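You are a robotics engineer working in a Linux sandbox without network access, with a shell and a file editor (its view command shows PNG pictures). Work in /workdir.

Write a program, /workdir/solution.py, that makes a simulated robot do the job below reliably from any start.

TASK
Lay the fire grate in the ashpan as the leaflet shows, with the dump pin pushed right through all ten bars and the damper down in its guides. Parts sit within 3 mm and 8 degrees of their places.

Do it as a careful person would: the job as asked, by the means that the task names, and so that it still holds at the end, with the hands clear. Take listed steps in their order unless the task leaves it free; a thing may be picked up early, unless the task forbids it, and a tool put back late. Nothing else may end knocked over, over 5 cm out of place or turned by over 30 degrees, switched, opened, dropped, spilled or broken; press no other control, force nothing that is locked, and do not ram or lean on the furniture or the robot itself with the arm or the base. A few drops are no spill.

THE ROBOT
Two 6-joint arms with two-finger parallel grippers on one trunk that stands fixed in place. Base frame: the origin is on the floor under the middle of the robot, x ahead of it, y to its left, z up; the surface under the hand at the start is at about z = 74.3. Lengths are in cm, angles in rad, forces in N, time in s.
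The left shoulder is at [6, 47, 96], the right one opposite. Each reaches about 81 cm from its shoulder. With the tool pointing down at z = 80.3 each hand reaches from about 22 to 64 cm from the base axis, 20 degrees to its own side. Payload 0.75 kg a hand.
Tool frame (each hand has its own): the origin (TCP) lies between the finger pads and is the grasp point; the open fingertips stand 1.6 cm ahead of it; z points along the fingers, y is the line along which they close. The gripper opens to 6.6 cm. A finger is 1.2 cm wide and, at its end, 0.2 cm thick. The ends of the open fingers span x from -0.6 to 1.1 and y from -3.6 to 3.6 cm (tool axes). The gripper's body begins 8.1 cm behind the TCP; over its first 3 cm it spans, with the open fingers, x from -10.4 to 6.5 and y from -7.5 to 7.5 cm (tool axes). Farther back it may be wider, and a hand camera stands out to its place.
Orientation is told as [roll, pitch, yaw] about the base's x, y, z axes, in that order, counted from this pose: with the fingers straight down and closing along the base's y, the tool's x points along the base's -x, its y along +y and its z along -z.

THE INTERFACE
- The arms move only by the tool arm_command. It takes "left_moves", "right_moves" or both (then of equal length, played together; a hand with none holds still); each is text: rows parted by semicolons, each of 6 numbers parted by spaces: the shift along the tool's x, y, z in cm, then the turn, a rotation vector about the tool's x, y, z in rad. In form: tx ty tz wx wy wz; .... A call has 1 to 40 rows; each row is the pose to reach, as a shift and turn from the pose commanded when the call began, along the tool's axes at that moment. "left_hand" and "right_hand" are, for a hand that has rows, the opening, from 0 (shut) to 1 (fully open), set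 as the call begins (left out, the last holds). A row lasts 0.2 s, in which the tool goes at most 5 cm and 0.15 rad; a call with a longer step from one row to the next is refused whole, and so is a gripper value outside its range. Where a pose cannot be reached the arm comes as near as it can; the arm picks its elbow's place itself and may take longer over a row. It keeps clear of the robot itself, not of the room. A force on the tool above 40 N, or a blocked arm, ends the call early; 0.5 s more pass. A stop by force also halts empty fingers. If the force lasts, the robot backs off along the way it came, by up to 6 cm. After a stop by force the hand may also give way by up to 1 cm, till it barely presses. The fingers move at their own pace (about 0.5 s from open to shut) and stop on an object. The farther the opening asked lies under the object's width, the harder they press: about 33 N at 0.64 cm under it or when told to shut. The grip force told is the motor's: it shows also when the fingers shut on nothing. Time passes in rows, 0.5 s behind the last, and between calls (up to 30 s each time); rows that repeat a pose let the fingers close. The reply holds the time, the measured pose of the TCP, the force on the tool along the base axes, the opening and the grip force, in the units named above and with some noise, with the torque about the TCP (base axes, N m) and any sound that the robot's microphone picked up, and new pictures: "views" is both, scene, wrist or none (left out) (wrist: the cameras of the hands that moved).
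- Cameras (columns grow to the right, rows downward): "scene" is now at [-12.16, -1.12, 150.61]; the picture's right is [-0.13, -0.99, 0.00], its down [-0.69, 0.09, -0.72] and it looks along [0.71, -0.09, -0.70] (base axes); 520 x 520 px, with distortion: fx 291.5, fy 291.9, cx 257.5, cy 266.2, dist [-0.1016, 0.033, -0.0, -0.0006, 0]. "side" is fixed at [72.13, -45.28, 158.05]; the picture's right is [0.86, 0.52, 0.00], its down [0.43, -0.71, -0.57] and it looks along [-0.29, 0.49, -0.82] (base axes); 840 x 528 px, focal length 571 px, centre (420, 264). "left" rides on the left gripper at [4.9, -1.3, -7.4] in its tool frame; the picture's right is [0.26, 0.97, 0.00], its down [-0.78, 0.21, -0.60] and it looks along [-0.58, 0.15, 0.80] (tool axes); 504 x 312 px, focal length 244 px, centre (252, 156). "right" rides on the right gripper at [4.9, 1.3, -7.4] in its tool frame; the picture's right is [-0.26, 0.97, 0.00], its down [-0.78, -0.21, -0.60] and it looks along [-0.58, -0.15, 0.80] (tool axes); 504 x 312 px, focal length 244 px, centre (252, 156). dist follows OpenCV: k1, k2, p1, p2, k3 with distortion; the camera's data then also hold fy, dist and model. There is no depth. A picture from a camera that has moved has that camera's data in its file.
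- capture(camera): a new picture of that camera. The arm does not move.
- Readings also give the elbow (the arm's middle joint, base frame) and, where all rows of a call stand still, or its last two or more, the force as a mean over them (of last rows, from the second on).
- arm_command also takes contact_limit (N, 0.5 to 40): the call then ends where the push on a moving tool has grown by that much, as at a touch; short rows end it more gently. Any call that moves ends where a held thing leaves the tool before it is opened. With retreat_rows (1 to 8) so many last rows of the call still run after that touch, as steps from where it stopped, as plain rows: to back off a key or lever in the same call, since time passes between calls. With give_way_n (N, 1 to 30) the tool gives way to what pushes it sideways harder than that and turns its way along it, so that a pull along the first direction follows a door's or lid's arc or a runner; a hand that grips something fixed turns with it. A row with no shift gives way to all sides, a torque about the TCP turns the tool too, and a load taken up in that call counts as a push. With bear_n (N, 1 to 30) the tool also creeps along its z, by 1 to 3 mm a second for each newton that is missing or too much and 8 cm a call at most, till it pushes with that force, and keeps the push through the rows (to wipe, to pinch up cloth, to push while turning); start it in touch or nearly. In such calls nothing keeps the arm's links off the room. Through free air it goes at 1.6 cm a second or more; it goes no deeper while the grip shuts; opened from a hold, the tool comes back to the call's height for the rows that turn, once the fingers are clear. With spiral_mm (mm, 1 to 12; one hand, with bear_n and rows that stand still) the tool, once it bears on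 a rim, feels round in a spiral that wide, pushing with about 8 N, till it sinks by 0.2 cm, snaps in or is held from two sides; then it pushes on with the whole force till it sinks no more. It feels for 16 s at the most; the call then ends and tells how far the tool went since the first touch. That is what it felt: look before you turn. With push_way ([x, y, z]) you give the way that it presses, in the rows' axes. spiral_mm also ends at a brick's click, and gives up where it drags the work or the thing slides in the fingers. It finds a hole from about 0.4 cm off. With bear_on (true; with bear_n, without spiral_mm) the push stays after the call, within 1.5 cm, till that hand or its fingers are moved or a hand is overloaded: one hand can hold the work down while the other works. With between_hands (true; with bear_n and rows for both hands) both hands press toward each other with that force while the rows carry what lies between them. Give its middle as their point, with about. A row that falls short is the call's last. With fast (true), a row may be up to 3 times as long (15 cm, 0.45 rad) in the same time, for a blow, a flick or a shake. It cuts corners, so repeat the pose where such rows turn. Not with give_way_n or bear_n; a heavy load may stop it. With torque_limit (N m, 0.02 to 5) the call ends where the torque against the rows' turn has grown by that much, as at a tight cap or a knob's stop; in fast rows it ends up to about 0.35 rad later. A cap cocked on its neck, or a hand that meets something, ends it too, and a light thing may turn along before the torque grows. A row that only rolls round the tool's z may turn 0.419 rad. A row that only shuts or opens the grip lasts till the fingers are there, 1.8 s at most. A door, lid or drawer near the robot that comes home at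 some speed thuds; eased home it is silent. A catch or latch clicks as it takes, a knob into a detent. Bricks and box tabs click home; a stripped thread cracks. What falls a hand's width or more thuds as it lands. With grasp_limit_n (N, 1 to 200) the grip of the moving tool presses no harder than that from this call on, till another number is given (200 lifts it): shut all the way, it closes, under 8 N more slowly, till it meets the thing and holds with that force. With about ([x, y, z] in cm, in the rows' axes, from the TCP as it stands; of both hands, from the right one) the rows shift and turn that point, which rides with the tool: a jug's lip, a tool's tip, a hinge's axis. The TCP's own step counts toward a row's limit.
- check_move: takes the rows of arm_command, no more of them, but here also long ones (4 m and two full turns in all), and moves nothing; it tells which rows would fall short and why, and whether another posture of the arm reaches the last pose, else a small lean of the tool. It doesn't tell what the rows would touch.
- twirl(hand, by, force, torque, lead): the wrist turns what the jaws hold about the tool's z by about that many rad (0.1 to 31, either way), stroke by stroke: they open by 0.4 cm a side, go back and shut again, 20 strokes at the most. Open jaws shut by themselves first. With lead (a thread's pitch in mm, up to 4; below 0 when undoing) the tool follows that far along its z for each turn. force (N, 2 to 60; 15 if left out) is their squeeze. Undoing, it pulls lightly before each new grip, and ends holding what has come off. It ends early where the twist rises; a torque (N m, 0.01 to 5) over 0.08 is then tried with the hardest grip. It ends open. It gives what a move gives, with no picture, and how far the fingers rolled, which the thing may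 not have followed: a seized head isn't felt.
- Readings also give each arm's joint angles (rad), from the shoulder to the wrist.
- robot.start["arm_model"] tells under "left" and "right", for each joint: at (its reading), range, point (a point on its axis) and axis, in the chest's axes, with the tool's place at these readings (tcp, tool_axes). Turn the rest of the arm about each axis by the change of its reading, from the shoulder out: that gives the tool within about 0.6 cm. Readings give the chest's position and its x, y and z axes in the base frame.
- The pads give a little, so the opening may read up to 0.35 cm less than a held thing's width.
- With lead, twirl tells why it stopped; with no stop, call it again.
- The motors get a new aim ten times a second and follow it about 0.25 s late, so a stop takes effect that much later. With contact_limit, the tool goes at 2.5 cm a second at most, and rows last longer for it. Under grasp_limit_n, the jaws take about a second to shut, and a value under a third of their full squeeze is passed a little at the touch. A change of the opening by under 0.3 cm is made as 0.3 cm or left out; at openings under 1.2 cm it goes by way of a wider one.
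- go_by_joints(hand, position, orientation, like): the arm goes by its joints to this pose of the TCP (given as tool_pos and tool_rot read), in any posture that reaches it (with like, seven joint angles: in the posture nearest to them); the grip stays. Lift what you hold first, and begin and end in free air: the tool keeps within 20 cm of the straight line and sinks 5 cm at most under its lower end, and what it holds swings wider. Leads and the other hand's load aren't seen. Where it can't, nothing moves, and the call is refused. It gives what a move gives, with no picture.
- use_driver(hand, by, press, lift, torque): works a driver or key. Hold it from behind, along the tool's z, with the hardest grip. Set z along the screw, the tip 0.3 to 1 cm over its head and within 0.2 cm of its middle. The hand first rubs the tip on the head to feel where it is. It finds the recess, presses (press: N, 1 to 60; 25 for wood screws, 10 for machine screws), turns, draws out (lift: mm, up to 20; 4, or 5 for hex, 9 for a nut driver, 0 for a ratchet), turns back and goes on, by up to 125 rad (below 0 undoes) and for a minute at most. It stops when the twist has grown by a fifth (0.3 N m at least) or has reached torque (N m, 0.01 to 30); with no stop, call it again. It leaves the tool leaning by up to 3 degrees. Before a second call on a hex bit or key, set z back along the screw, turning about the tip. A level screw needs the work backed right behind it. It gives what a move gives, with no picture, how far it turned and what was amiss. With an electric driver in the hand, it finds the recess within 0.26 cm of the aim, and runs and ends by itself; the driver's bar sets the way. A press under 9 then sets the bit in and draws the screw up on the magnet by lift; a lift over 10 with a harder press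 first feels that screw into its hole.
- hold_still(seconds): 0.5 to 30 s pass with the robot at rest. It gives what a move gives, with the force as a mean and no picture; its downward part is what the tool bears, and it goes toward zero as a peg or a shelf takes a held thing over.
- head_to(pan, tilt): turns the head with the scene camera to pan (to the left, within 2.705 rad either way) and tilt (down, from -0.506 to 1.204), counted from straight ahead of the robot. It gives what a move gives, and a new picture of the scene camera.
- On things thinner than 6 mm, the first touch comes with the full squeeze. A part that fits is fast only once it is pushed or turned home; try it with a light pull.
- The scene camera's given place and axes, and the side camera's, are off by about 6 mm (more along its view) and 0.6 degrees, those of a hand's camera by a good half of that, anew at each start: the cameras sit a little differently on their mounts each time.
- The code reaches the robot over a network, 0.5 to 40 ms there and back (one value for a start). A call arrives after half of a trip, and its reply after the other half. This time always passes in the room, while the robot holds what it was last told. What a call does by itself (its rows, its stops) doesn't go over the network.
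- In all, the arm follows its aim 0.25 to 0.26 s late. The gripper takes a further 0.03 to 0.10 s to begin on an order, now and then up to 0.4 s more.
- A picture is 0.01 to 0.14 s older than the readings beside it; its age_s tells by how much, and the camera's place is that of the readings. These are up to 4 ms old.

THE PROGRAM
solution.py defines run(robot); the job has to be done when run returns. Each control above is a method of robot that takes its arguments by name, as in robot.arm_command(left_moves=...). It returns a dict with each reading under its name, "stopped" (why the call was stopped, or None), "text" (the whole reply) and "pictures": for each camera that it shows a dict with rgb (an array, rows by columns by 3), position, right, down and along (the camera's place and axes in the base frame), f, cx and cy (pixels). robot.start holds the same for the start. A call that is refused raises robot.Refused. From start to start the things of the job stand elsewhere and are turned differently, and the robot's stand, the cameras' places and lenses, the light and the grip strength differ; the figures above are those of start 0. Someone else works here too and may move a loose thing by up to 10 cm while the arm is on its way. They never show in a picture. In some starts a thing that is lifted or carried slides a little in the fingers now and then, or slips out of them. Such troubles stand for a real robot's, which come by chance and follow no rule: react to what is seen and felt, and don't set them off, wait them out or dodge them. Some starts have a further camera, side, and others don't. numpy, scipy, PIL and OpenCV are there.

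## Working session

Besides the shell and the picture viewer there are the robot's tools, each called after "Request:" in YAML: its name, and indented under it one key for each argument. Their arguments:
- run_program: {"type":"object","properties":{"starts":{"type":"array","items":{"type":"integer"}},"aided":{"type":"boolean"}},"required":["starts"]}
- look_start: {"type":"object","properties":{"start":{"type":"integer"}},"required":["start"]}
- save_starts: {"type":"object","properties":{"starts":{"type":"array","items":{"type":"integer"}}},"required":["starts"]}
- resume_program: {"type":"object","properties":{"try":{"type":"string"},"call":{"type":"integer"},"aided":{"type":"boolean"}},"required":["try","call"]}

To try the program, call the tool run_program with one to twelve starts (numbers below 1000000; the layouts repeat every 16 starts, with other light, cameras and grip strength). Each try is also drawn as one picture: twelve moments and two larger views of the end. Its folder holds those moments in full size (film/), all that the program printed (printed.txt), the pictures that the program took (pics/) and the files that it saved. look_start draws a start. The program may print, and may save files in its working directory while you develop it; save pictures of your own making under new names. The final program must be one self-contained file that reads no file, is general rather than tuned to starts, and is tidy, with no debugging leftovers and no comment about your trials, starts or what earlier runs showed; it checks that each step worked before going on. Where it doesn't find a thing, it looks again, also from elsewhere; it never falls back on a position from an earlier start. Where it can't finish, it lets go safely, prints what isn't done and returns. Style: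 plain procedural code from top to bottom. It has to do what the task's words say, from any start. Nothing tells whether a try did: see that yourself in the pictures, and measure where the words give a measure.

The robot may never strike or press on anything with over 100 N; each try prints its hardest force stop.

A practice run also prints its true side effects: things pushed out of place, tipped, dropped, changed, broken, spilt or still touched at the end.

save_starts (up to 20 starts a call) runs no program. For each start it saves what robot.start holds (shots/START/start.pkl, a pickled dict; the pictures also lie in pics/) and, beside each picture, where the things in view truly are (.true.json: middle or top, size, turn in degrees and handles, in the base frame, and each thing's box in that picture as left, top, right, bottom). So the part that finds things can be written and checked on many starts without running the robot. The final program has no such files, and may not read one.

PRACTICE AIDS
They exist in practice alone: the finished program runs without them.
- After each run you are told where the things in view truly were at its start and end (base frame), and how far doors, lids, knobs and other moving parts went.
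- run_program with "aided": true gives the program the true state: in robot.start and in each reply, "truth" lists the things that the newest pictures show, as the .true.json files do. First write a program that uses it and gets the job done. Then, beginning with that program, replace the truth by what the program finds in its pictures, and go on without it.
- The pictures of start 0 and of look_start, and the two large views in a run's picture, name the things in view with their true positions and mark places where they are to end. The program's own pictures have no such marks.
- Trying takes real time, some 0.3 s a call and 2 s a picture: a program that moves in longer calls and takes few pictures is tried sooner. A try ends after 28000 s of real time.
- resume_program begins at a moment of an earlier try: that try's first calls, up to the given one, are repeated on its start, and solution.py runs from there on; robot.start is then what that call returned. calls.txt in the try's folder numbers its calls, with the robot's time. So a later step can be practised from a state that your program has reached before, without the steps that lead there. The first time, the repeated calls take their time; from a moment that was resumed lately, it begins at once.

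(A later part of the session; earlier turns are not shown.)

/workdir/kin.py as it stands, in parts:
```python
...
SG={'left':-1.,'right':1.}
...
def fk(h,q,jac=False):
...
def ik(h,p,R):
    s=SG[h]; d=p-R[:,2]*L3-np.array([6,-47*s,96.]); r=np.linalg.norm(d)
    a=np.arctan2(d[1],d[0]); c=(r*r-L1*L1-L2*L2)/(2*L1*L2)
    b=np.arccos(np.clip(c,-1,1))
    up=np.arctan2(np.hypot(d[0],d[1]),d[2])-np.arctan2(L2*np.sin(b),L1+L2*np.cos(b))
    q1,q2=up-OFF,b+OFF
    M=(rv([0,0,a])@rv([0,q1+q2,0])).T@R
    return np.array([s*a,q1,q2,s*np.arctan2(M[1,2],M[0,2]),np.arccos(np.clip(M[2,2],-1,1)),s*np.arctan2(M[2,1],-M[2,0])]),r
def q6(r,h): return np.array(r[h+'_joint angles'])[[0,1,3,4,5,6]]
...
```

```bash
cd /workdir; grep skip runs/004_start13/printed.txt; python3 - <<'E'
import pickle
from kin import *
np.set_printoptions(precision=1,suppress=True,linewidth=200)
L=pickle.load(open('runs/004_start13/log.pkl','rb'))
prev={h:q6(L[0]['r'],h) for h in SG}
for i,l in enumerate(L[1:],1):
    r=l['r'];h=l['h']
    qc=ik(h,l['p'],l['R'])[0]; q=q6(r,h); 
    J=fk(h,q,True)[2]; J[:3]/=100
    tau=J.T@np.r_[r[h+'_wrist_force'],r[h+'_ft_torque']]
    if i<26 or 92<i<135 or 152<i<163: print(i,h[0],l['tag'],'dq',(q-prev[h])*1e3,'e',(qc-q)*1e3,'tau',tau,'dp',(np.array(r[h+'_tool_pos'])-l['p'])*10)
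    prev[h]=q
E
```

```text
1 l  dq [-576. -518.  804.    7. -290. -574.] e [ -2.4 -18.3  14.3  -7.   -6.4  -2.4] tau [ 0.1 -0.3 -4.5  0.  -2.3  0. ] dp [ 1.5 -3.1 -0.2]
2 r  dq [-108.  117.    4.  -67. -199.  -90.] e [ 1.3  5.1  0.8 -7.4 -7.6  0.5] tau [0.1 0.4 3.5 0.3 2.8 0.1] dp [-1.9 -0.5  3.9]
3 r  dq [ 225.  195.  -82. -202. -185.  300.] e [ 5.9  7.2 -4.2 -9.7 -9.9  7.9] tau [-1.5  2.2  6.3  0.3  4.4  0. ] dp [-0.9 -3.4  2. ]
4 r  dq [ 101.  182.  -89. -136.  -93.  180.] e [ 2.1  7.6 -6.7 -5.5 -8.5  4.3] tau [-1.5  1.6  5.8  0.5  4.4  0. ] dp [-0.9 -3.3  2.5]
5 r  dq [   5.  -44.  359. -232. -274.  260.] e [  3.4 -27.3   6.7  -6.8  -3.8   5.4] tau [ 1.   0.2 -4.9 -0.6 -3.   0.1] dp [ -0.5  -3.8 -11.6]
6 r  dq [-146.   -5. -274.  541.  323. -536.] e [-2.6  1.5 -7.3  3.3  5.9  0.3] tau [ 0.   2.6  5.8  0.2  3.3 -0. ] dp [-1.  -0.8 -0.4]
7 r  dq [-129.  138. -333.   92.  250. -157.] e [-3.4  4.5 -8.1  2.   4.3 -8.4] tau [ 0.1  3.4  7.5 -0.   5.3  0.1] dp [-1.6  0.   1.1]
8 r  dq [ -25.  141. -231.   65.  275. -529.] e [ 0.1  0.3  9.6 -1.2 -4.1 -1.8] tau [0.9 4.2 7.8 0.1 6.1 0. ] dp [0.2 1.1 2.5]
9 r  dq [ 244. -541. 1239. -796. -982. 1309.] e [  2.9 -24.   10.8  -9.2  -6.    3.5] tau [ 1.1  0.2 -4.9 -0.6 -2.5  0.1] dp [ 0.4 -1.7 -7.1]
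10 r  dq [ 163.   40.  203. -541.    5.  712.] e [ 4.5  6.8 15.2 -4.4  6.8 -4.7] tau [ 0.1 -2.6 -3.  -0.7 -0.3  0.1] dp [2.7 5.7 4.9]
11 r  dq [  -9.   59. -150.  101.   31. -161.] e [ -0.7  15.3 -14.1  10.1   7.1 -10.6] tau [-1.3 -0.   4.3  1.   1.6 -0. ] dp [-1.3 -1.   3.7]
12 r  dq [-110. -188.   12.  443.   -5. -534.] e [ -6.1 -26.1   8.9  12.1   0.6 -13.3] tau [ 1.5  1.4 -2.7 -0.2 -2.6 -0. ] dp [-0.7  1.7 -7.3]
13 r  dq [-241.   51.  -77.  194.  -80. -373.] e [ -6.8   9.2  -9.1   6.3  -4.3 -10.2] tau [-0.7  0.9  5.   0.4  2.8 -0.1] dp [-3.3 -0.8  2.6]
14 r  dq [  12.    0.  182. -576. -122.  585.] e [  1.1  -7.8  10.5 -23.3  -4.6   9.3] tau [ 0.6 -0.2 -3.1 -0.5 -0.8  0. ] dp [ 0.4  0.4 -1.4]
15 r  dq [-117.   41. -381.  695.  214. -819.] e [ -8.3  15.  -18.1   6.8  10.  -13. ] tau [-0.6  0.8  5.1  0.4  2.7 -0. ] dp [-4.8  1.1  2.6]
16 r  dq [ -36.  339. -469. -161.   13.   51.] e [ -0.3   3.9   3.8 -20.8  -7.8  14.5] tau [-1.5  0.6  4.6  0.5  2.9  0.1] dp [-1.8  1.2  2.9]
17 r  dq [ 108.  122.  -72. -356.  -27.  378.] e [  1.2   6.7   2.3 -32.6  -4.1  24.3] tau [-2.3  0.1  4.5  0.7  3.   0. ] dp [-1.5 -0.6  2.2]
18 r  dq [-176. -162.  440. -368. -235.  309.] e [ -4.8 -34.1  20.  -43.4  -7.6  32.8] tau [ 1.7  2.3 -3.1 -0.4 -1.7  0. ] dp [ -2.8   1.2 -14.8]
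19 r  dq [ -128.    31.  -407.  1115.   434. -1153.] e [-1.9  5.4 -1.7 -2.1  0.9  1.5] tau [-0.3  1.5  6.2  0.2  4.  -0. ] dp [-1.4  1.7  2. ]
20 r  dq [ 105. -138.  117. -190.  -68.  218.] e [  4.4 -37.1  13.8 -18.5  -4.6  10.2] tau [ 1.2 -0.1 -5.4 -0.2 -3.6  0.1] dp [ -0.1  -0.8 -17. ]
21 r  dq [  31.  166. -247. -473. -139.  351.] e [  1.1   4.8  -6.5 -21.1 -14.1   7.6] tau [-2.7  0.4  4.7  0.7  3.9  0.1] dp [-3.1 -2.7 -1. ]
22 r  dq [ 109.  122. -180. -133.   76.  130.] e [  0.6   1.    4.9 -25.9  -5.9  17.3] tau [-3.2 -0.3  4.2  0.7  3.9  0.1] dp [-1.6  0.1  0.5]
23 r  dq [ -238.  -415.   584.  1053.   103. -1520.] e [ -0.9 -30.2   5.5  -5.5   6.4  -1.5] tau [-0.2  0.6 -5.  -0.  -3.9 -0. ] dp [ -0.8   1.7 -13.2]
24 r  dq [-190.  271. -315.  199.  138. -775.] e [ -4.6  12.7 -22.   -2.7   9.5  -5.4] tau [ 1.   2.2  6.4 -0.5  4.  -0. ] dp [-3.8  1.4  2. ]
25 r  dq [  -3. -227.  546.  129. -169. -515.] e [ -0.3 -35.2  18.6 -10.1 -14.9   4.7] tau [-1.   0.2 -5.1  0.3 -3.1 -0. ] dp [-1.3  1.8 -9.7]
93 l open dq [ 0.  0.  0.  0. -4.  1.] e [ 10.6   8.2  -1.7 -19.6   5.   13.7] tau [ 0.3 -0.5 -0.   0.2  0.4  0. ] dp [-0.7  2.   1.3]
94 l open dq [ 0.  0.  0.  0.  4. -1.] e [ 10.6   8.2  -1.7 -19.6   1.   14.7] tau [-0.3  0.4  3.2  0.5  1.6  0.1] dp [-0.9  2.4  1.4]
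95 l  dq [-173. -101.  118.  408.  448. -325.] e [  4.6 -14.3   7.3  -7.    7.6   4.6] tau [ 0.3 -0.4 -4.4  0.2 -2.8  0. ] dp [ 3.3 -1.7 -1.1]
96 r  dq [ 499.  953. -699. -508. -487.  753.] e [  1.8  13.7 -15.8  -6.4   5.8   4.3] tau [-1.7  1.4  5.6  0.6  3.6  0. ] dp [-2.6 -2.2  1.6]
97 r step dq [ 0.  6. -7. -1.  0.  0.] e [  0.2   9.6 -12.2  -4.5   6.4   1.8] tau [-1.2  1.   5.6  0.7  3.7  0.1] dp [-2.5 -0.9  1.9]
98 r step dq [ 0.  1. -6.  0.  0. -1.] e [-1.5 10.5 -9.6 -3.7  7.   0.2] tau [-1.5  1.8  6.2  0.7  3.7 -0. ] dp [-2.   0.3  3. ]
99 r step dq [-3.  0. -1.  0.  0. -4.] e [ -0.1  12.4 -12.   -2.8   7.6   1.7] tau [-1.5  1.1  5.4  0.5  3.6  0. ] dp [-1.9 -0.7  3. ]
100 r step dq [-2.  4. -4.  0.  0. -3.] e [  0.2  10.3 -11.5  -1.9   8.2   2.1] tau [-1.4  1.6  5.9  0.6  3.7 -0. ] dp [-1.4 -0.8  3. ]
101 r step dq [ 0.  3. -9.  1.  2. -2.] e [-1.4  9.2 -5.9 -2.   6.8  1.5] tau [-1.3  1.2  5.7  0.6  3.6 -0. ] dp [-1.2  0.4  3.2]
102 r step dq [-2.  2.  0.  0.  0. -2.] e [-1.   9.1 -9.4 -1.1  7.5  1. ] tau [-1.2  1.4  5.4  0.5  3.3 -0. ] dp [-1.8  0.1  3.2]
103 r step dq [ 0.  2. -5.  2.  2. -1.] e [ 0.6  5.2 -0.9 -4.   4.8  4.5] tau [-0.6  0.2  3.3  0.3  2.2 -0. ] dp [-0.4  0.6  3.1]
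104 r step dq [0. 0. 0. 0. 0. 0.] e [ 2.2  3.3  2.5 -4.9  4.2  7.1] tau [-0.4  0.3  2.1  0.2  1.3 -0. ] dp [0.7 0.6 3.1]
105 r step dq [0. 0. 0. 0. 0. 0.] e [ 3.9  1.4  6.  -5.8  3.6  9.7] tau [-0.3 -0.8  0.1 -0.1  0.3 -0. ] dp [1.7 0.6 3. ]
106 r step dq [0. 0. 0. 0. 0. 3.] e [ 5.5 -0.5  9.4 -6.7  3.   9.2] tau [ 0.6 -1.9 -1.8 -0.1 -0.7  0. ] dp [2.4 0.9 2.6]
107 r step dq [4. 0. 2. 0. 0. 4.] e [ 3.2 -2.4 10.8 -7.5  2.4  7.8] tau [ 0.7 -2.  -3.  -0.3 -1.8  0. ] dp [2.2 1.6 2.6]
108 r step dq [ 2.  0.  0. -2.  0.  1.] e [ 2.8 -4.3 14.2 -6.4  1.8  9.3] tau [ 0.2 -2.  -3.4 -0.5 -2.  -0. ] dp [2.4 1.9 2. ]
109 r step dq [1. 0. 2. 0. 2. 2.] e [ 3.5 -6.2 15.6 -7.3 -0.7  9.9] tau [ 0.2 -1.8 -3.5 -0.5 -2.1  0. ] dp [2.2 2.  1.5]
110 r step dq [2. 0. 3. 0. 0. 2.] e [ 3.1 -8.1 15.9 -8.1 -1.3 10.4] tau [ 0.8 -1.9 -3.8 -0.4 -2.4  0.1] dp [2.3 2.  0.9]
111 r step dq [ 2.  0. 11. -1.  0.  7.] e [ 2.8 -9.9  8.3 -8.  -1.8  6. ] tau [ 0.5 -1.4 -3.8 -0.4 -2.2  0. ] dp [ 0.8  0.1 -2.7]
112 r step dq [0. 0. 0. 0. 0. 0.] e [  4.4 -11.8  11.6  -8.9  -2.4   8.5] tau [ 0.3 -0.9 -3.  -0.3 -1.8  0. ] dp [ 1.6  0.2 -2.8]
113 r step dq [ 2.  0.  5. -2.  0.  3.] e [  4.1 -13.6   9.9  -7.7  -2.9   8.1] tau [ 0.8 -2.  -5.  -0.5 -2.9  0.1] dp [ 1.  -0.2 -4.5]
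114 r step dq [1. 0. 2. 0. 0. 2.] e [  4.8 -15.4  11.2  -8.6  -3.4   8.6] tau [ 1.1 -1.5 -4.5 -0.4 -2.7  0. ] dp [ 1.4 -0.3 -4.6]
115 r  dq [-3.  0. -4.  0.  0. -7.] e [-2.2 -4.3 -4.8 -3.4 -0.2  0.3] tau [-0.8  2.1  5.1  0.6  2.9 -0. ] dp [-2.6 -0.2 -3.5]
116 r step dq [ 0.  0. -7.  0.  0. -2.] e [-1.1 -1.6 -2.7 -2.9  2.3  2.1] tau [-1.2  1.5  5.2  0.5  3.  -0. ] dp [-1.4  0.  -1.2]
117 r step dq [ 0.  0. -3.  2.  1.  0.] e [ 0.1  1.1 -4.6 -4.3  3.7  2. ] tau [-1.4  2.1  5.5  0.5  3.1 -0. ] dp [-0.9 -0.5 -0.5]
118 r step dq [0. 0. 0. 0. 0. 0.] e [ 1.2  3.9 -9.6 -3.8  6.1  1.8] tau [-1.3  1.6  5.   0.5  2.9 -0. ] dp [-0.8 -1.3 -0.3]
119 r step dq [ 0.  0. -9.  0.  4. -2.] e [ 2.3  6.6 -5.5 -3.2  4.6  3.6] tau [-1.7  1.7  6.   0.6  3.6 -0. ] dp [ 0.1 -1.3  1.9]
120 r step dq [ 0.  2. -5.  1.  3.  0.] e [ 3.5  7.4 -5.5 -3.7  4.   3.4] tau [-2.2  1.3  5.4  0.3  3.5 -0. ] dp [ 0.7 -1.7  2.8]
121 r step dq [ 0.  3. -6.  0.  4.  0.] e [ 4.6  7.2 -4.5 -3.2  2.5  3.1] tau [-2.2  2.3  6.7  0.5  4.  -0.1] dp [ 0.8 -2.   2.7]
122 r step dq [0. 0. 0. 0. 0. 0.] e [ 3.5  4.4  0.5 -3.7  0.   3.4] tau [-0.7  0.8  4.3  0.5  2.8 -0. ] dp [ 0.8 -0.7  2.7]
123 r step dq [0. 0. 0. 0. 0. 0.] e [ 2.3  1.6  5.5 -4.2 -2.4  3.6] tau [ 0.1 -0.8  0.4 -0.   0.7 -0. ] dp [0.8 0.3 2.7]
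124 r step dq [0. 0. 0. 0. 0. 0.] e [ 1.2 -1.1 10.4 -4.8 -4.9  3.8] tau [ 0.8 -2.6 -3.1 -0.5 -1.1 -0. ] dp [0.8 1.3 2.5]
125 r step dq [ 0.  0.  4.  0. -4.  0.] e [ 0.1 -3.9 11.4 -5.3 -3.3  4. ] tau [ 1.3 -2.3 -3.5 -0.3 -1.6  0. ] dp [0.5 1.2 1.3]
126 r step dq [0. 0. 2. 0. 0. 0.] e [-1.1 -6.6 14.3 -5.9 -5.7  4.1] tau [ 1.  -2.  -3.2 -0.4 -1.5 -0. ] dp [0.5 2.  1. ]
127 r step dq [-2.  0.  5.  0. -1.  0.] e [-0.2 -9.3 14.2 -6.4 -7.2  4.3] tau [ 1.4 -2.3 -4.3 -0.4 -2.1  0. ] dp [ 0.   1.7 -0.8]
128 r step dq [ 0.  0. 10.  0. -6.  0.] e [ -1.3 -12.    9.1  -6.9  -3.6   4.5] tau [ 1.6 -1.  -3.9 -0.2 -2.3  0.1] dp [-1.1  1.3 -4.1]
129 r step dq [-2.  0.  2.  0. -1.  0.] e [ -0.5 -14.7  11.9  -7.5  -5.    4.6] tau [ 1.4 -1.3 -4.1 -0.3 -2.4  0.1] dp [-0.9  1.3 -4.8]
130 r step dq [-1.  0.  9.  0. -2.  0.] e [ -0.6 -17.4   7.8  -8.   -5.3   4.8] tau [ 1.8 -1.4 -5.1 -0.3 -3.   0.1] dp [-1.3  0.3 -7.1]
131 r step dq [ 0.  0.  5. -1. -4.  0.] e [ -1.8 -20.1   7.6  -7.6  -3.7   4.9] tau [ 1.2 -0.9 -4.8 -0.5 -3.   0. ] dp [-1.8  0.2 -9. ]
132 r step dq [-2.  0.  2.  0.  0.  0.] e [ -0.9 -22.8  10.4  -8.1  -6.1   5.1] tau [ 1.9 -1.2 -5.2 -0.3 -3.2  0.1] dp [-1.5  0.7 -9. ]
133 r step dq [ 0.  0.  9.  0. -3.  0.] e [ -2.1 -25.4   6.1  -8.6  -5.5   5.2] tau [ 1.2 -0.5 -5.3 -0.5 -3.4  0.1] dp [ -2.5  -0.4 -11.2]
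134 r  dq [  0.   0. -16.   0.   5.   0.] e [ 4.8 -9.3 -6.8 -5.4  3.8  4.3] tau [-1.7  2.3  4.6  0.3  2.3  0. ] dp [-0.4 -3.2 -6.8]
153 r  dq [ 1.  0.  0.  0.  3. -4.] e [ 1.8 -7.3  4.2 -3.4  3.8  2.3] tau [-0.7  1.2  2.6  0.2  1.2 -0. ] dp [ 0.8 -0.1 -2.8]
154 r hold dq [0. 0. 0. 0. 2. 0.] e [ 1.8 -7.3  4.2 -3.4  1.8  2.3] tau [-0.8  0.5  0.8 -0.1  0.3 -0. ] dp [ 0.7 -0.2 -2.8]
155 r hold dq [0. 0. 0. 0. 0. 0.] e [ 1.8 -7.3  4.2 -3.4  1.8  2.3] tau [-0.6 -0.3  0.2 -0.2  0.2 -0. ] dp [ 0.7 -0.1 -2.8]
156 r hold dq [0. 0. 0. 0. 0. 0.] e [ 1.8 -7.3  4.2 -3.4  1.8  2.3] tau [-0.   0.3  0.7  0.1  0.3  0. ] dp [ 0.6 -0.1 -2.8]
157 r hold dq [0. 0. 0. 0. 0. 0.] e [ 1.8 -7.3  4.2 -3.4  1.8  2.3] tau [-0.6  0.2  0.5 -0.1  0.2  0. ] dp [ 0.5 -0.  -2.7]
158 r hold dq [ 0.  0. -1.  0.  0.  0.] e [ 1.8 -7.3  5.2 -3.4  1.8  2.3] tau [-0.1  0.1  0.3 -0.   0.1 -0. ] dp [ 0.4 -0.  -2.7]
159 r hold dq [0. 0. 0. 0. 2. 0.] e [ 1.8 -7.3  5.2 -3.4 -0.2  2.3] tau [ 0.  -0.8 -0.4 -0.1 -0.1  0. ] dp [ 0.1  0.2 -2.9]
160 r hold dq [0. 0. 0. 2. 0. 0.] e [ 1.8 -7.3  5.2 -5.4 -0.2  2.3] tau [-0.2 -0.3 -0.3 -0.1 -0.1  0. ] dp [-0.1  0.3 -3. ]
161 r hold dq [0. 2. 0. 0. 0. 0.] e [ 1.8 -9.3  5.2 -5.4 -0.2  2.3] tau [ 0.   0.  -0.  -0.  -0.1 -0. ] dp [-0.2  0.3 -3.1]
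162 r rand dq [-10.  14. -21.  29.  31. -94.] e [-2.   5.5 -4.7 -1.8  4.4 -6.8] tau [-1.2  1.8  5.6  0.6  3.3 -0. ] dp [-1.6  1.2  2.4]
```

```bash
cd /workdir; python3 - <<'E'
import pickle,cv2,numpy as np,os
L=pickle.load(open('runs/004_start13/log.pkl','rb'))
os.makedirs('v4',exist_ok=True)
T=[]
for i,l in enumerate(L[1:],1):
    p=l['r'].get('pictures',{}).get(l['h'])
    if p is not None:
        cv2.imwrite(f'v4/{i}.png',p['rgb'][:,:,::-1])
        if i<76:
            t=cv2.resize(p['rgb'][::-1,::-1,::-1],(210,130),interpolation=cv2.INTER_AREA); cv2.putText(t,str(i),(3,16),0,0.55,(0,255,255),2); T.append(t)
while len(T)%8: T.append(T[0]*0)
cv2.imwrite('tmp/a.png',np.vstack([np.hstack(T[i:i+8]) for i in range(0,len(T),8)]))
E
```

```text
(no output)
```

View /workdir/tmp/a.png

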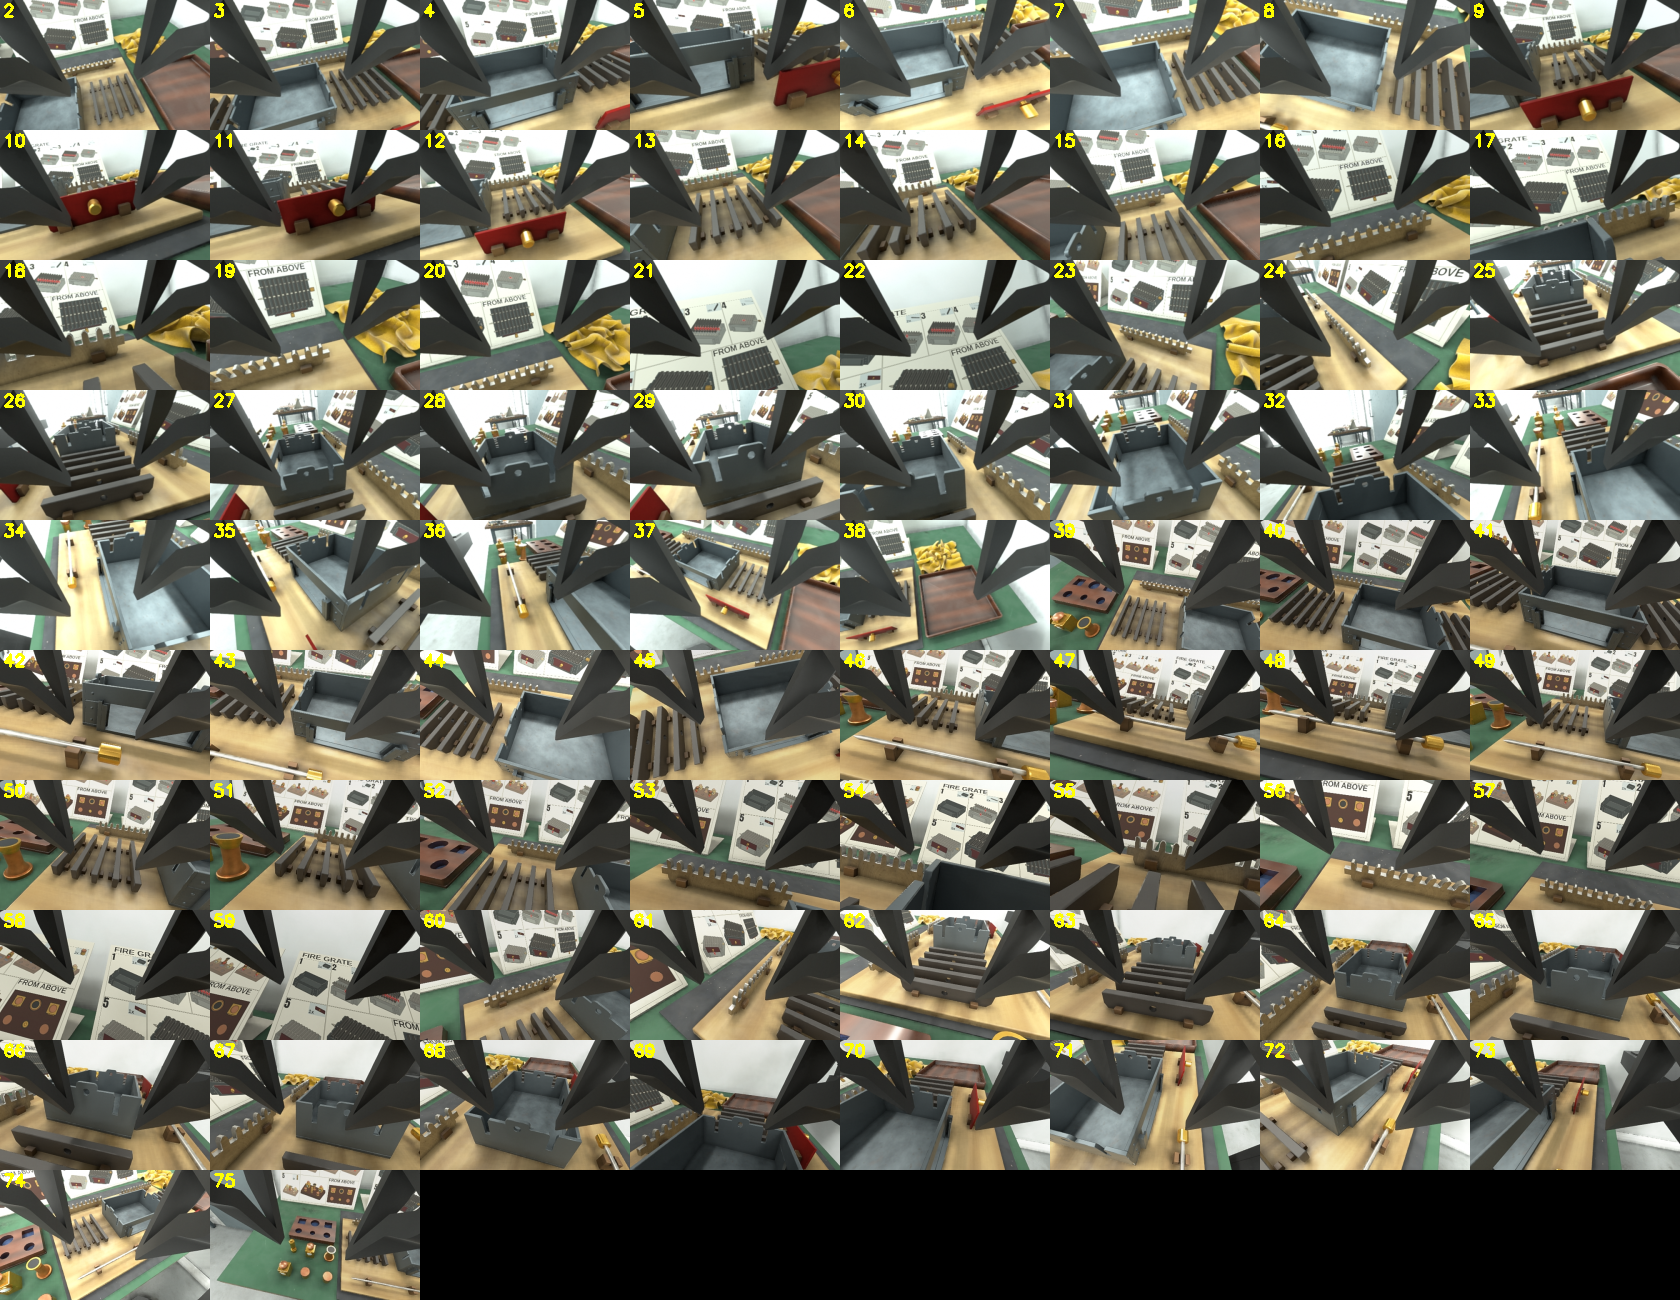

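```bash
cd /workdir; cat > crop.py <<'E'
import sys,cv2,numpy as np
# crop.py out scale cols w h  file:x:y ...   (x,y = top-left in the upright picture)
out,s,cols,w,h=sys.argv[1],float(sys.argv[2]),*map(int,sys.argv[3:6])
T=[]
for a in sys.argv[6:]:
    f,x,y=a.split(':'); x=int(x);y=int(y)
    im=cv2.imread(f)
    if im.shape[:2]==(312,504): im=im[::-1,::-1]
    im=cv2.copyMakeBorder(im,0,h,0,w,0)[y:y+h,x:x+w]
    im=(255*(im/255.)**0.65).astype(np.uint8)
    im=cv2.resize(im,None,fx=s,fy=s,interpolation=cv2.INTER_CUBIC)
    for k in range(-(-x//20)*20,x+w,20): cv2.line(im,(int((k-x+.5)*s),0),(int((k-x+.5)*s),6),(0,255,255)); cv2.putText(im,str(k),(int((k-x)*s)-8,18),0,0.35,(0,255,255))
    for k in range(-(-y//20)*20,y+h,20): cv2.line(im,(0,int((k-y+.5)*s)),(6,int((k-y+.5)*s)),(0,255,255)); cv2.putText(im,str(k),(7,int((k-y)*s)+5),0,0.35,(0,255,255))
    cv2.putText(im,f.split('/')[-1],(im.shape[1]-150,im.shape[0]-8),0,0.5,(0,255,255),1); T.append(im)
while len(T)%cols: T.append(T[0]*0)
cv2.imwrite(out,np.vstack([np.hstack(T[i:i+cols]) for i in range(0,len(T),cols)]))
E
python3 crop.py tmp/a.png 3.2 2 250 160 v4/28.png:130:90 v4/29.png:130:100 v4/65.png:160:80 v4/5.png:130:30 v4/42.png:170:40 v4/72.png:150:70
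python3 crop.py tmp/b.png 3.2 2 250 160 v4/10.png:130:100 v4/9.png:170:150 v4/14.png:100:120 v4/63.png:120:140 v4/18.png:120:120 v4/55.png:150:100
```

```text
(no output)
```

View /workdir/tmp/a.png

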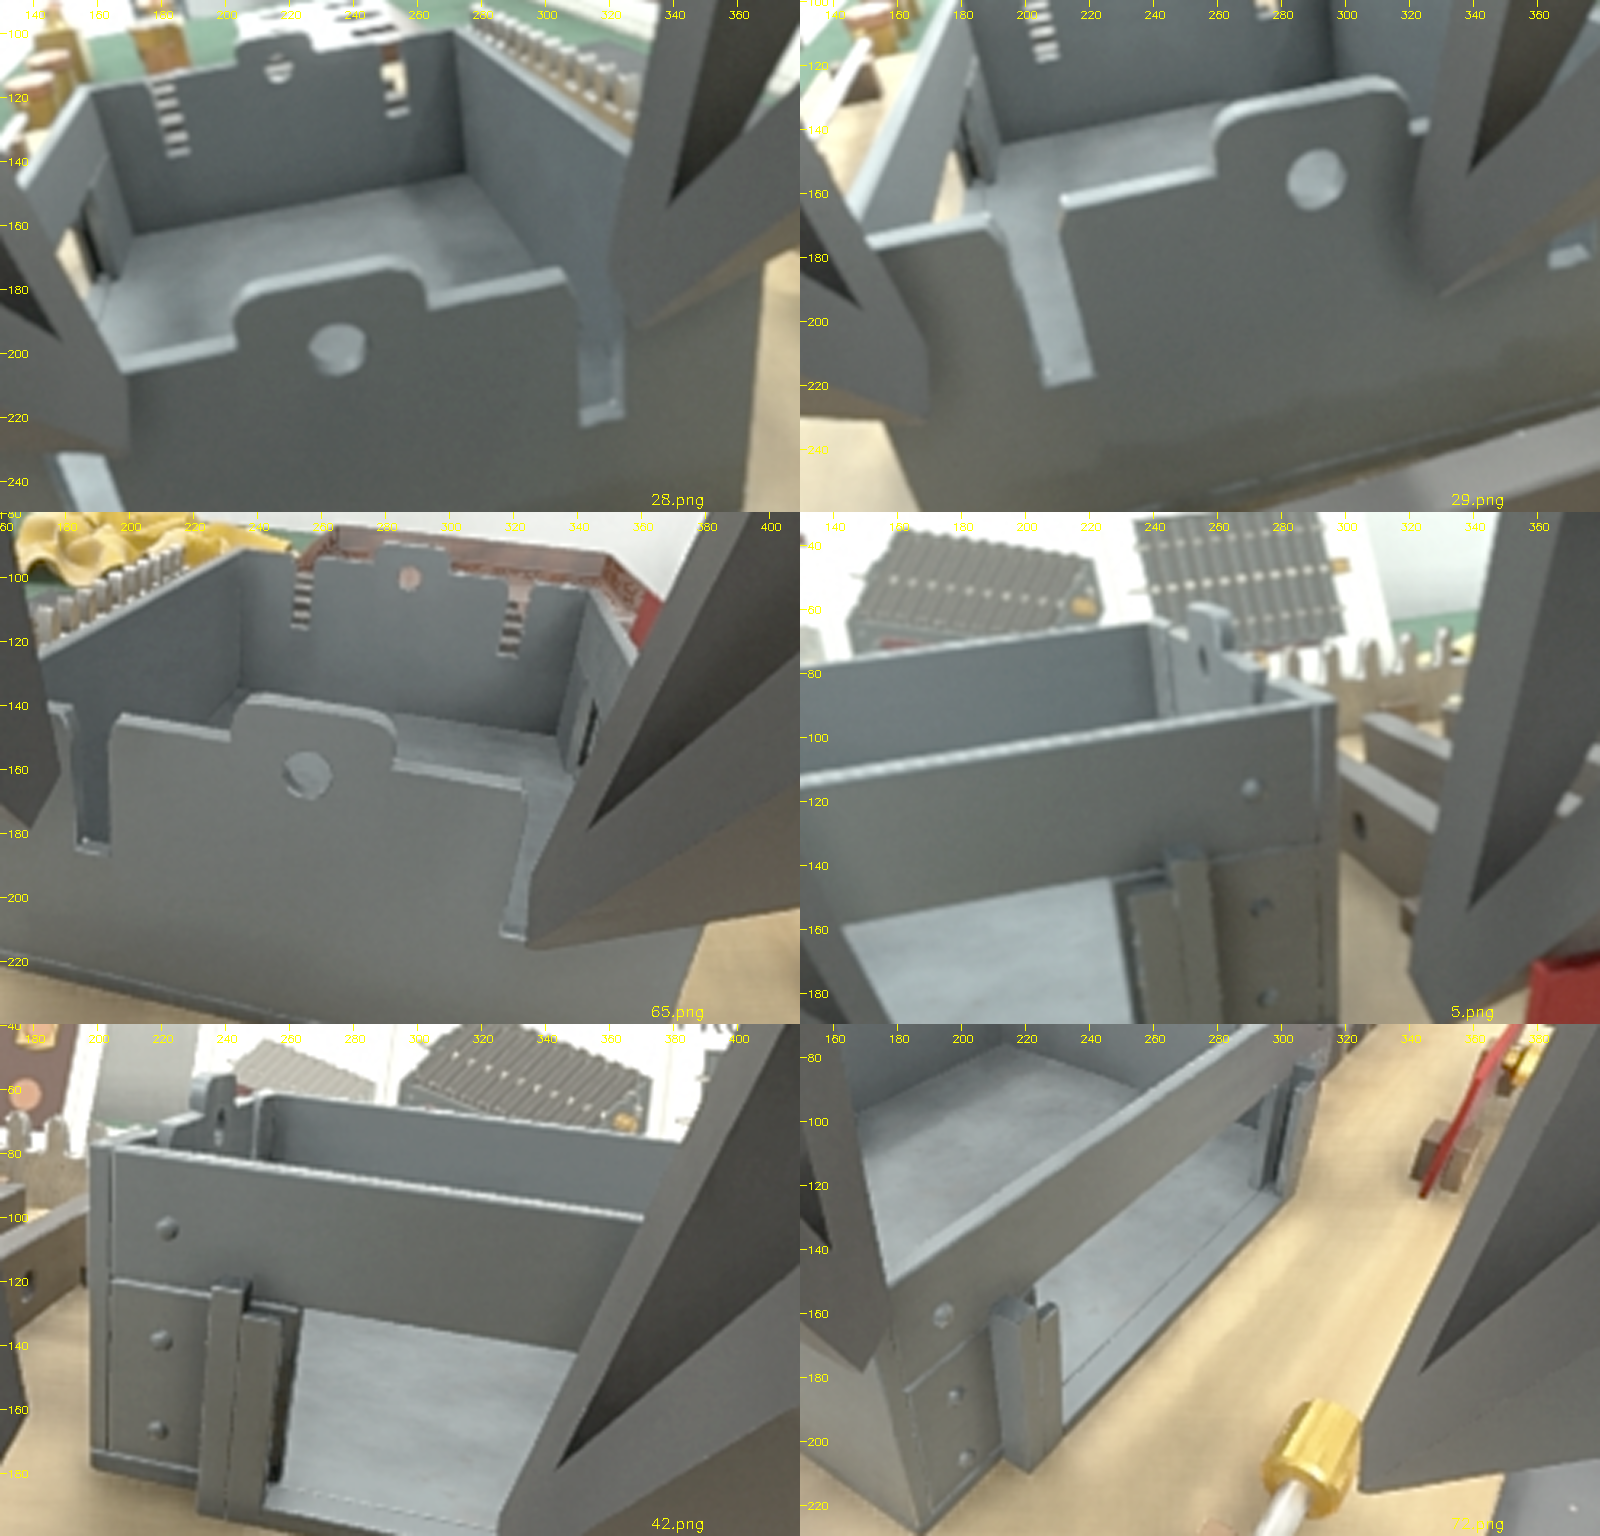

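View /workdir/tmp/b.png

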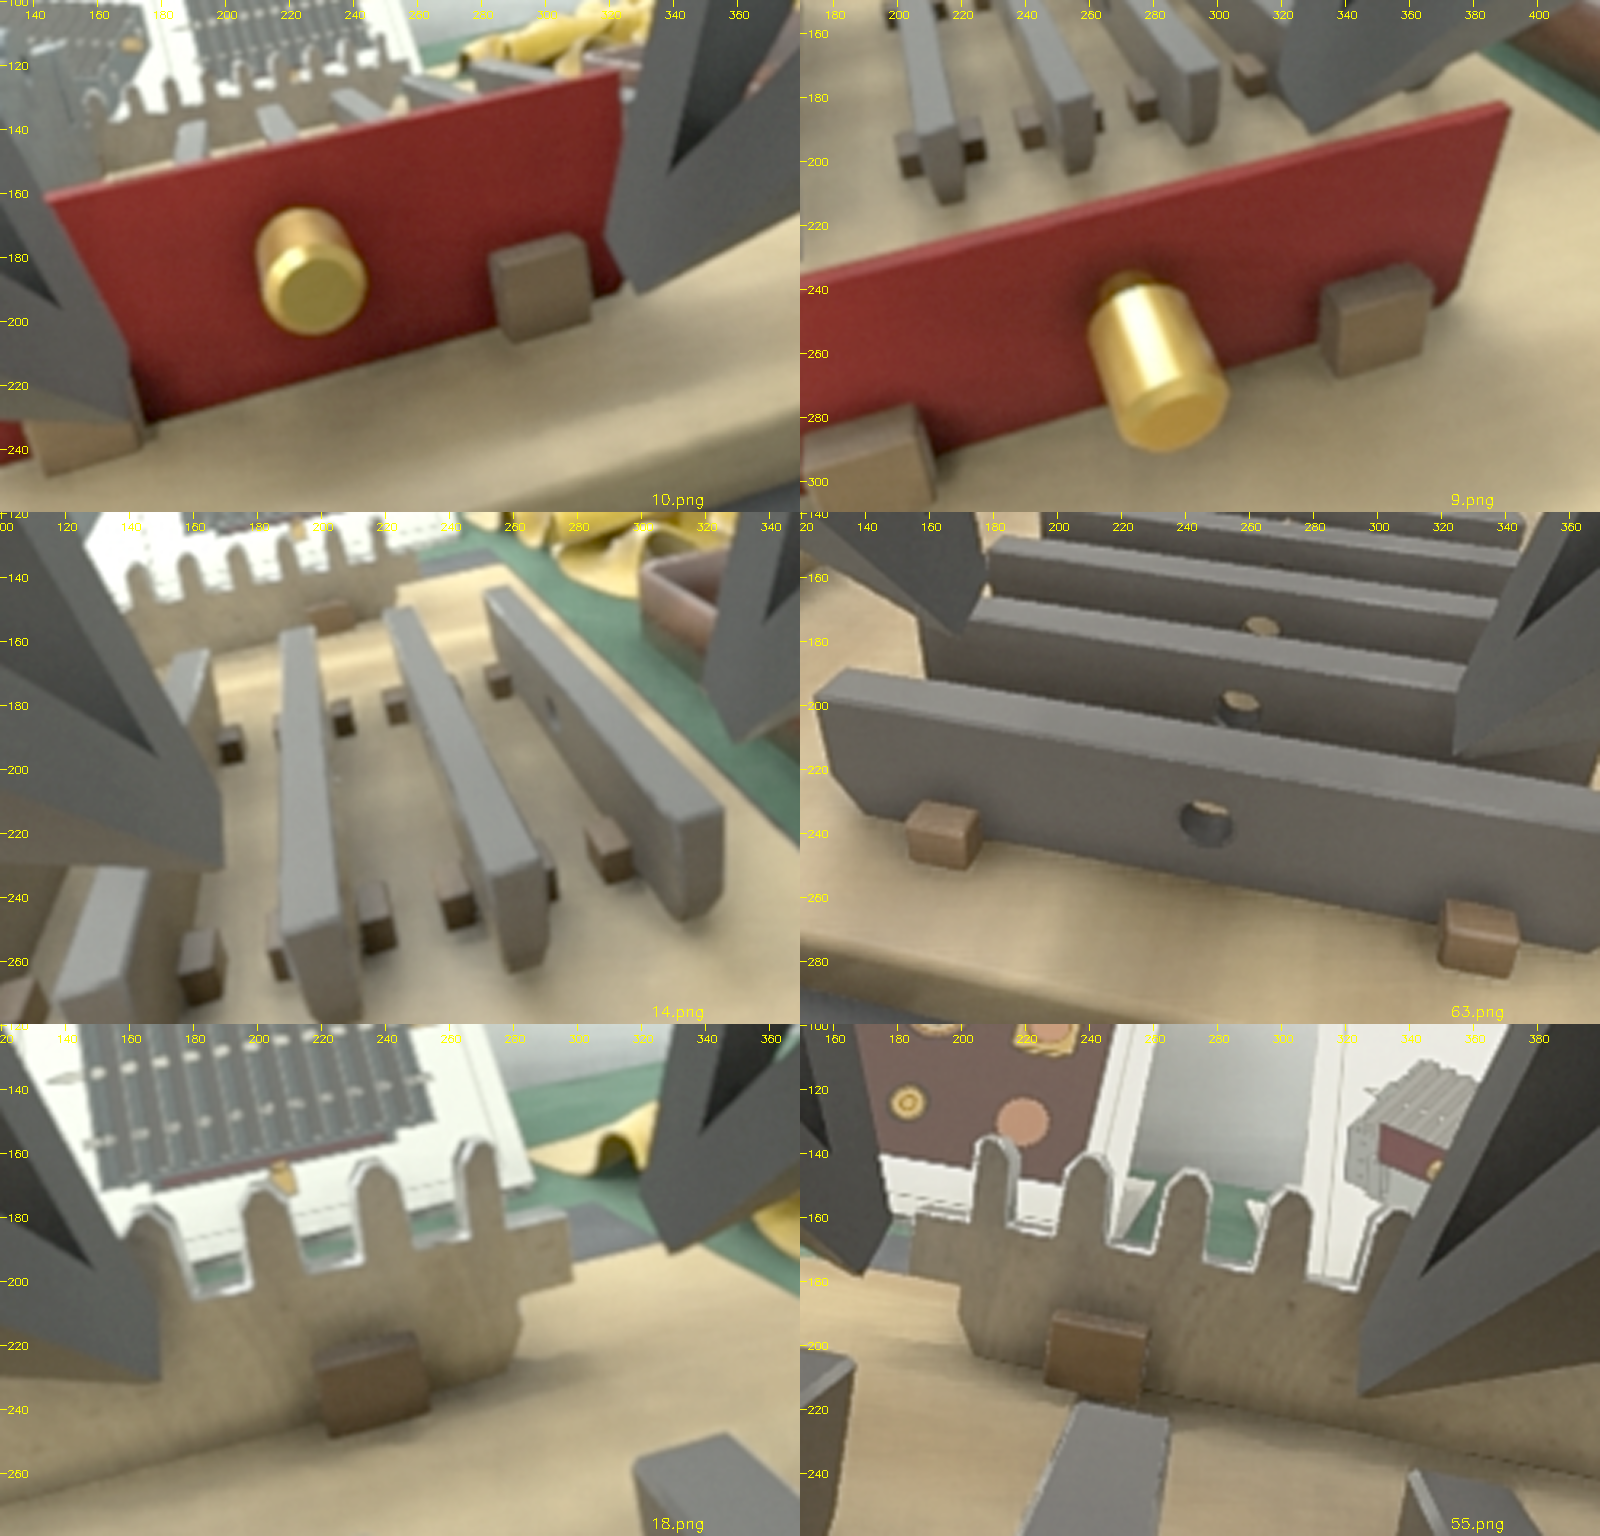

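```bash
cd /workdir; python3 - <<'E'
import pickle
L=pickle.load(open('runs/004_start13/log.pkl','rb'))
print([(i,l['h'],l['r'][l['h']+'_opening']) for i,l in enumerate(L) if l.get('tag')=='open'])
E
python3 crop.py tmp/a.png 1.65 2 504 312 v4/77.png:0:0 v4/80.png:0:0 v4/82.png:0:0 v4/84.png:0:0 v4/87.png:0:0 v4/92.png:0:0
```

```text
[(77, 'right', 6.6), (78, 'right', 5.28), (79, 'right', 4.0), (80, 'right', 3.0), (81, 'right', 2.0), (82, 'right', 1.28), (83, 'right', 0.6), (84, 'right', 0.0), (87, 'left', 6.6), (88, 'left', 5.28), (89, 'left', 4.0), (90, 'left', 3.0), (91, 'left', 2.0), (92, 'left', 1.28), (93, 'left', 0.6), (94, 'left', 0.0)]
```

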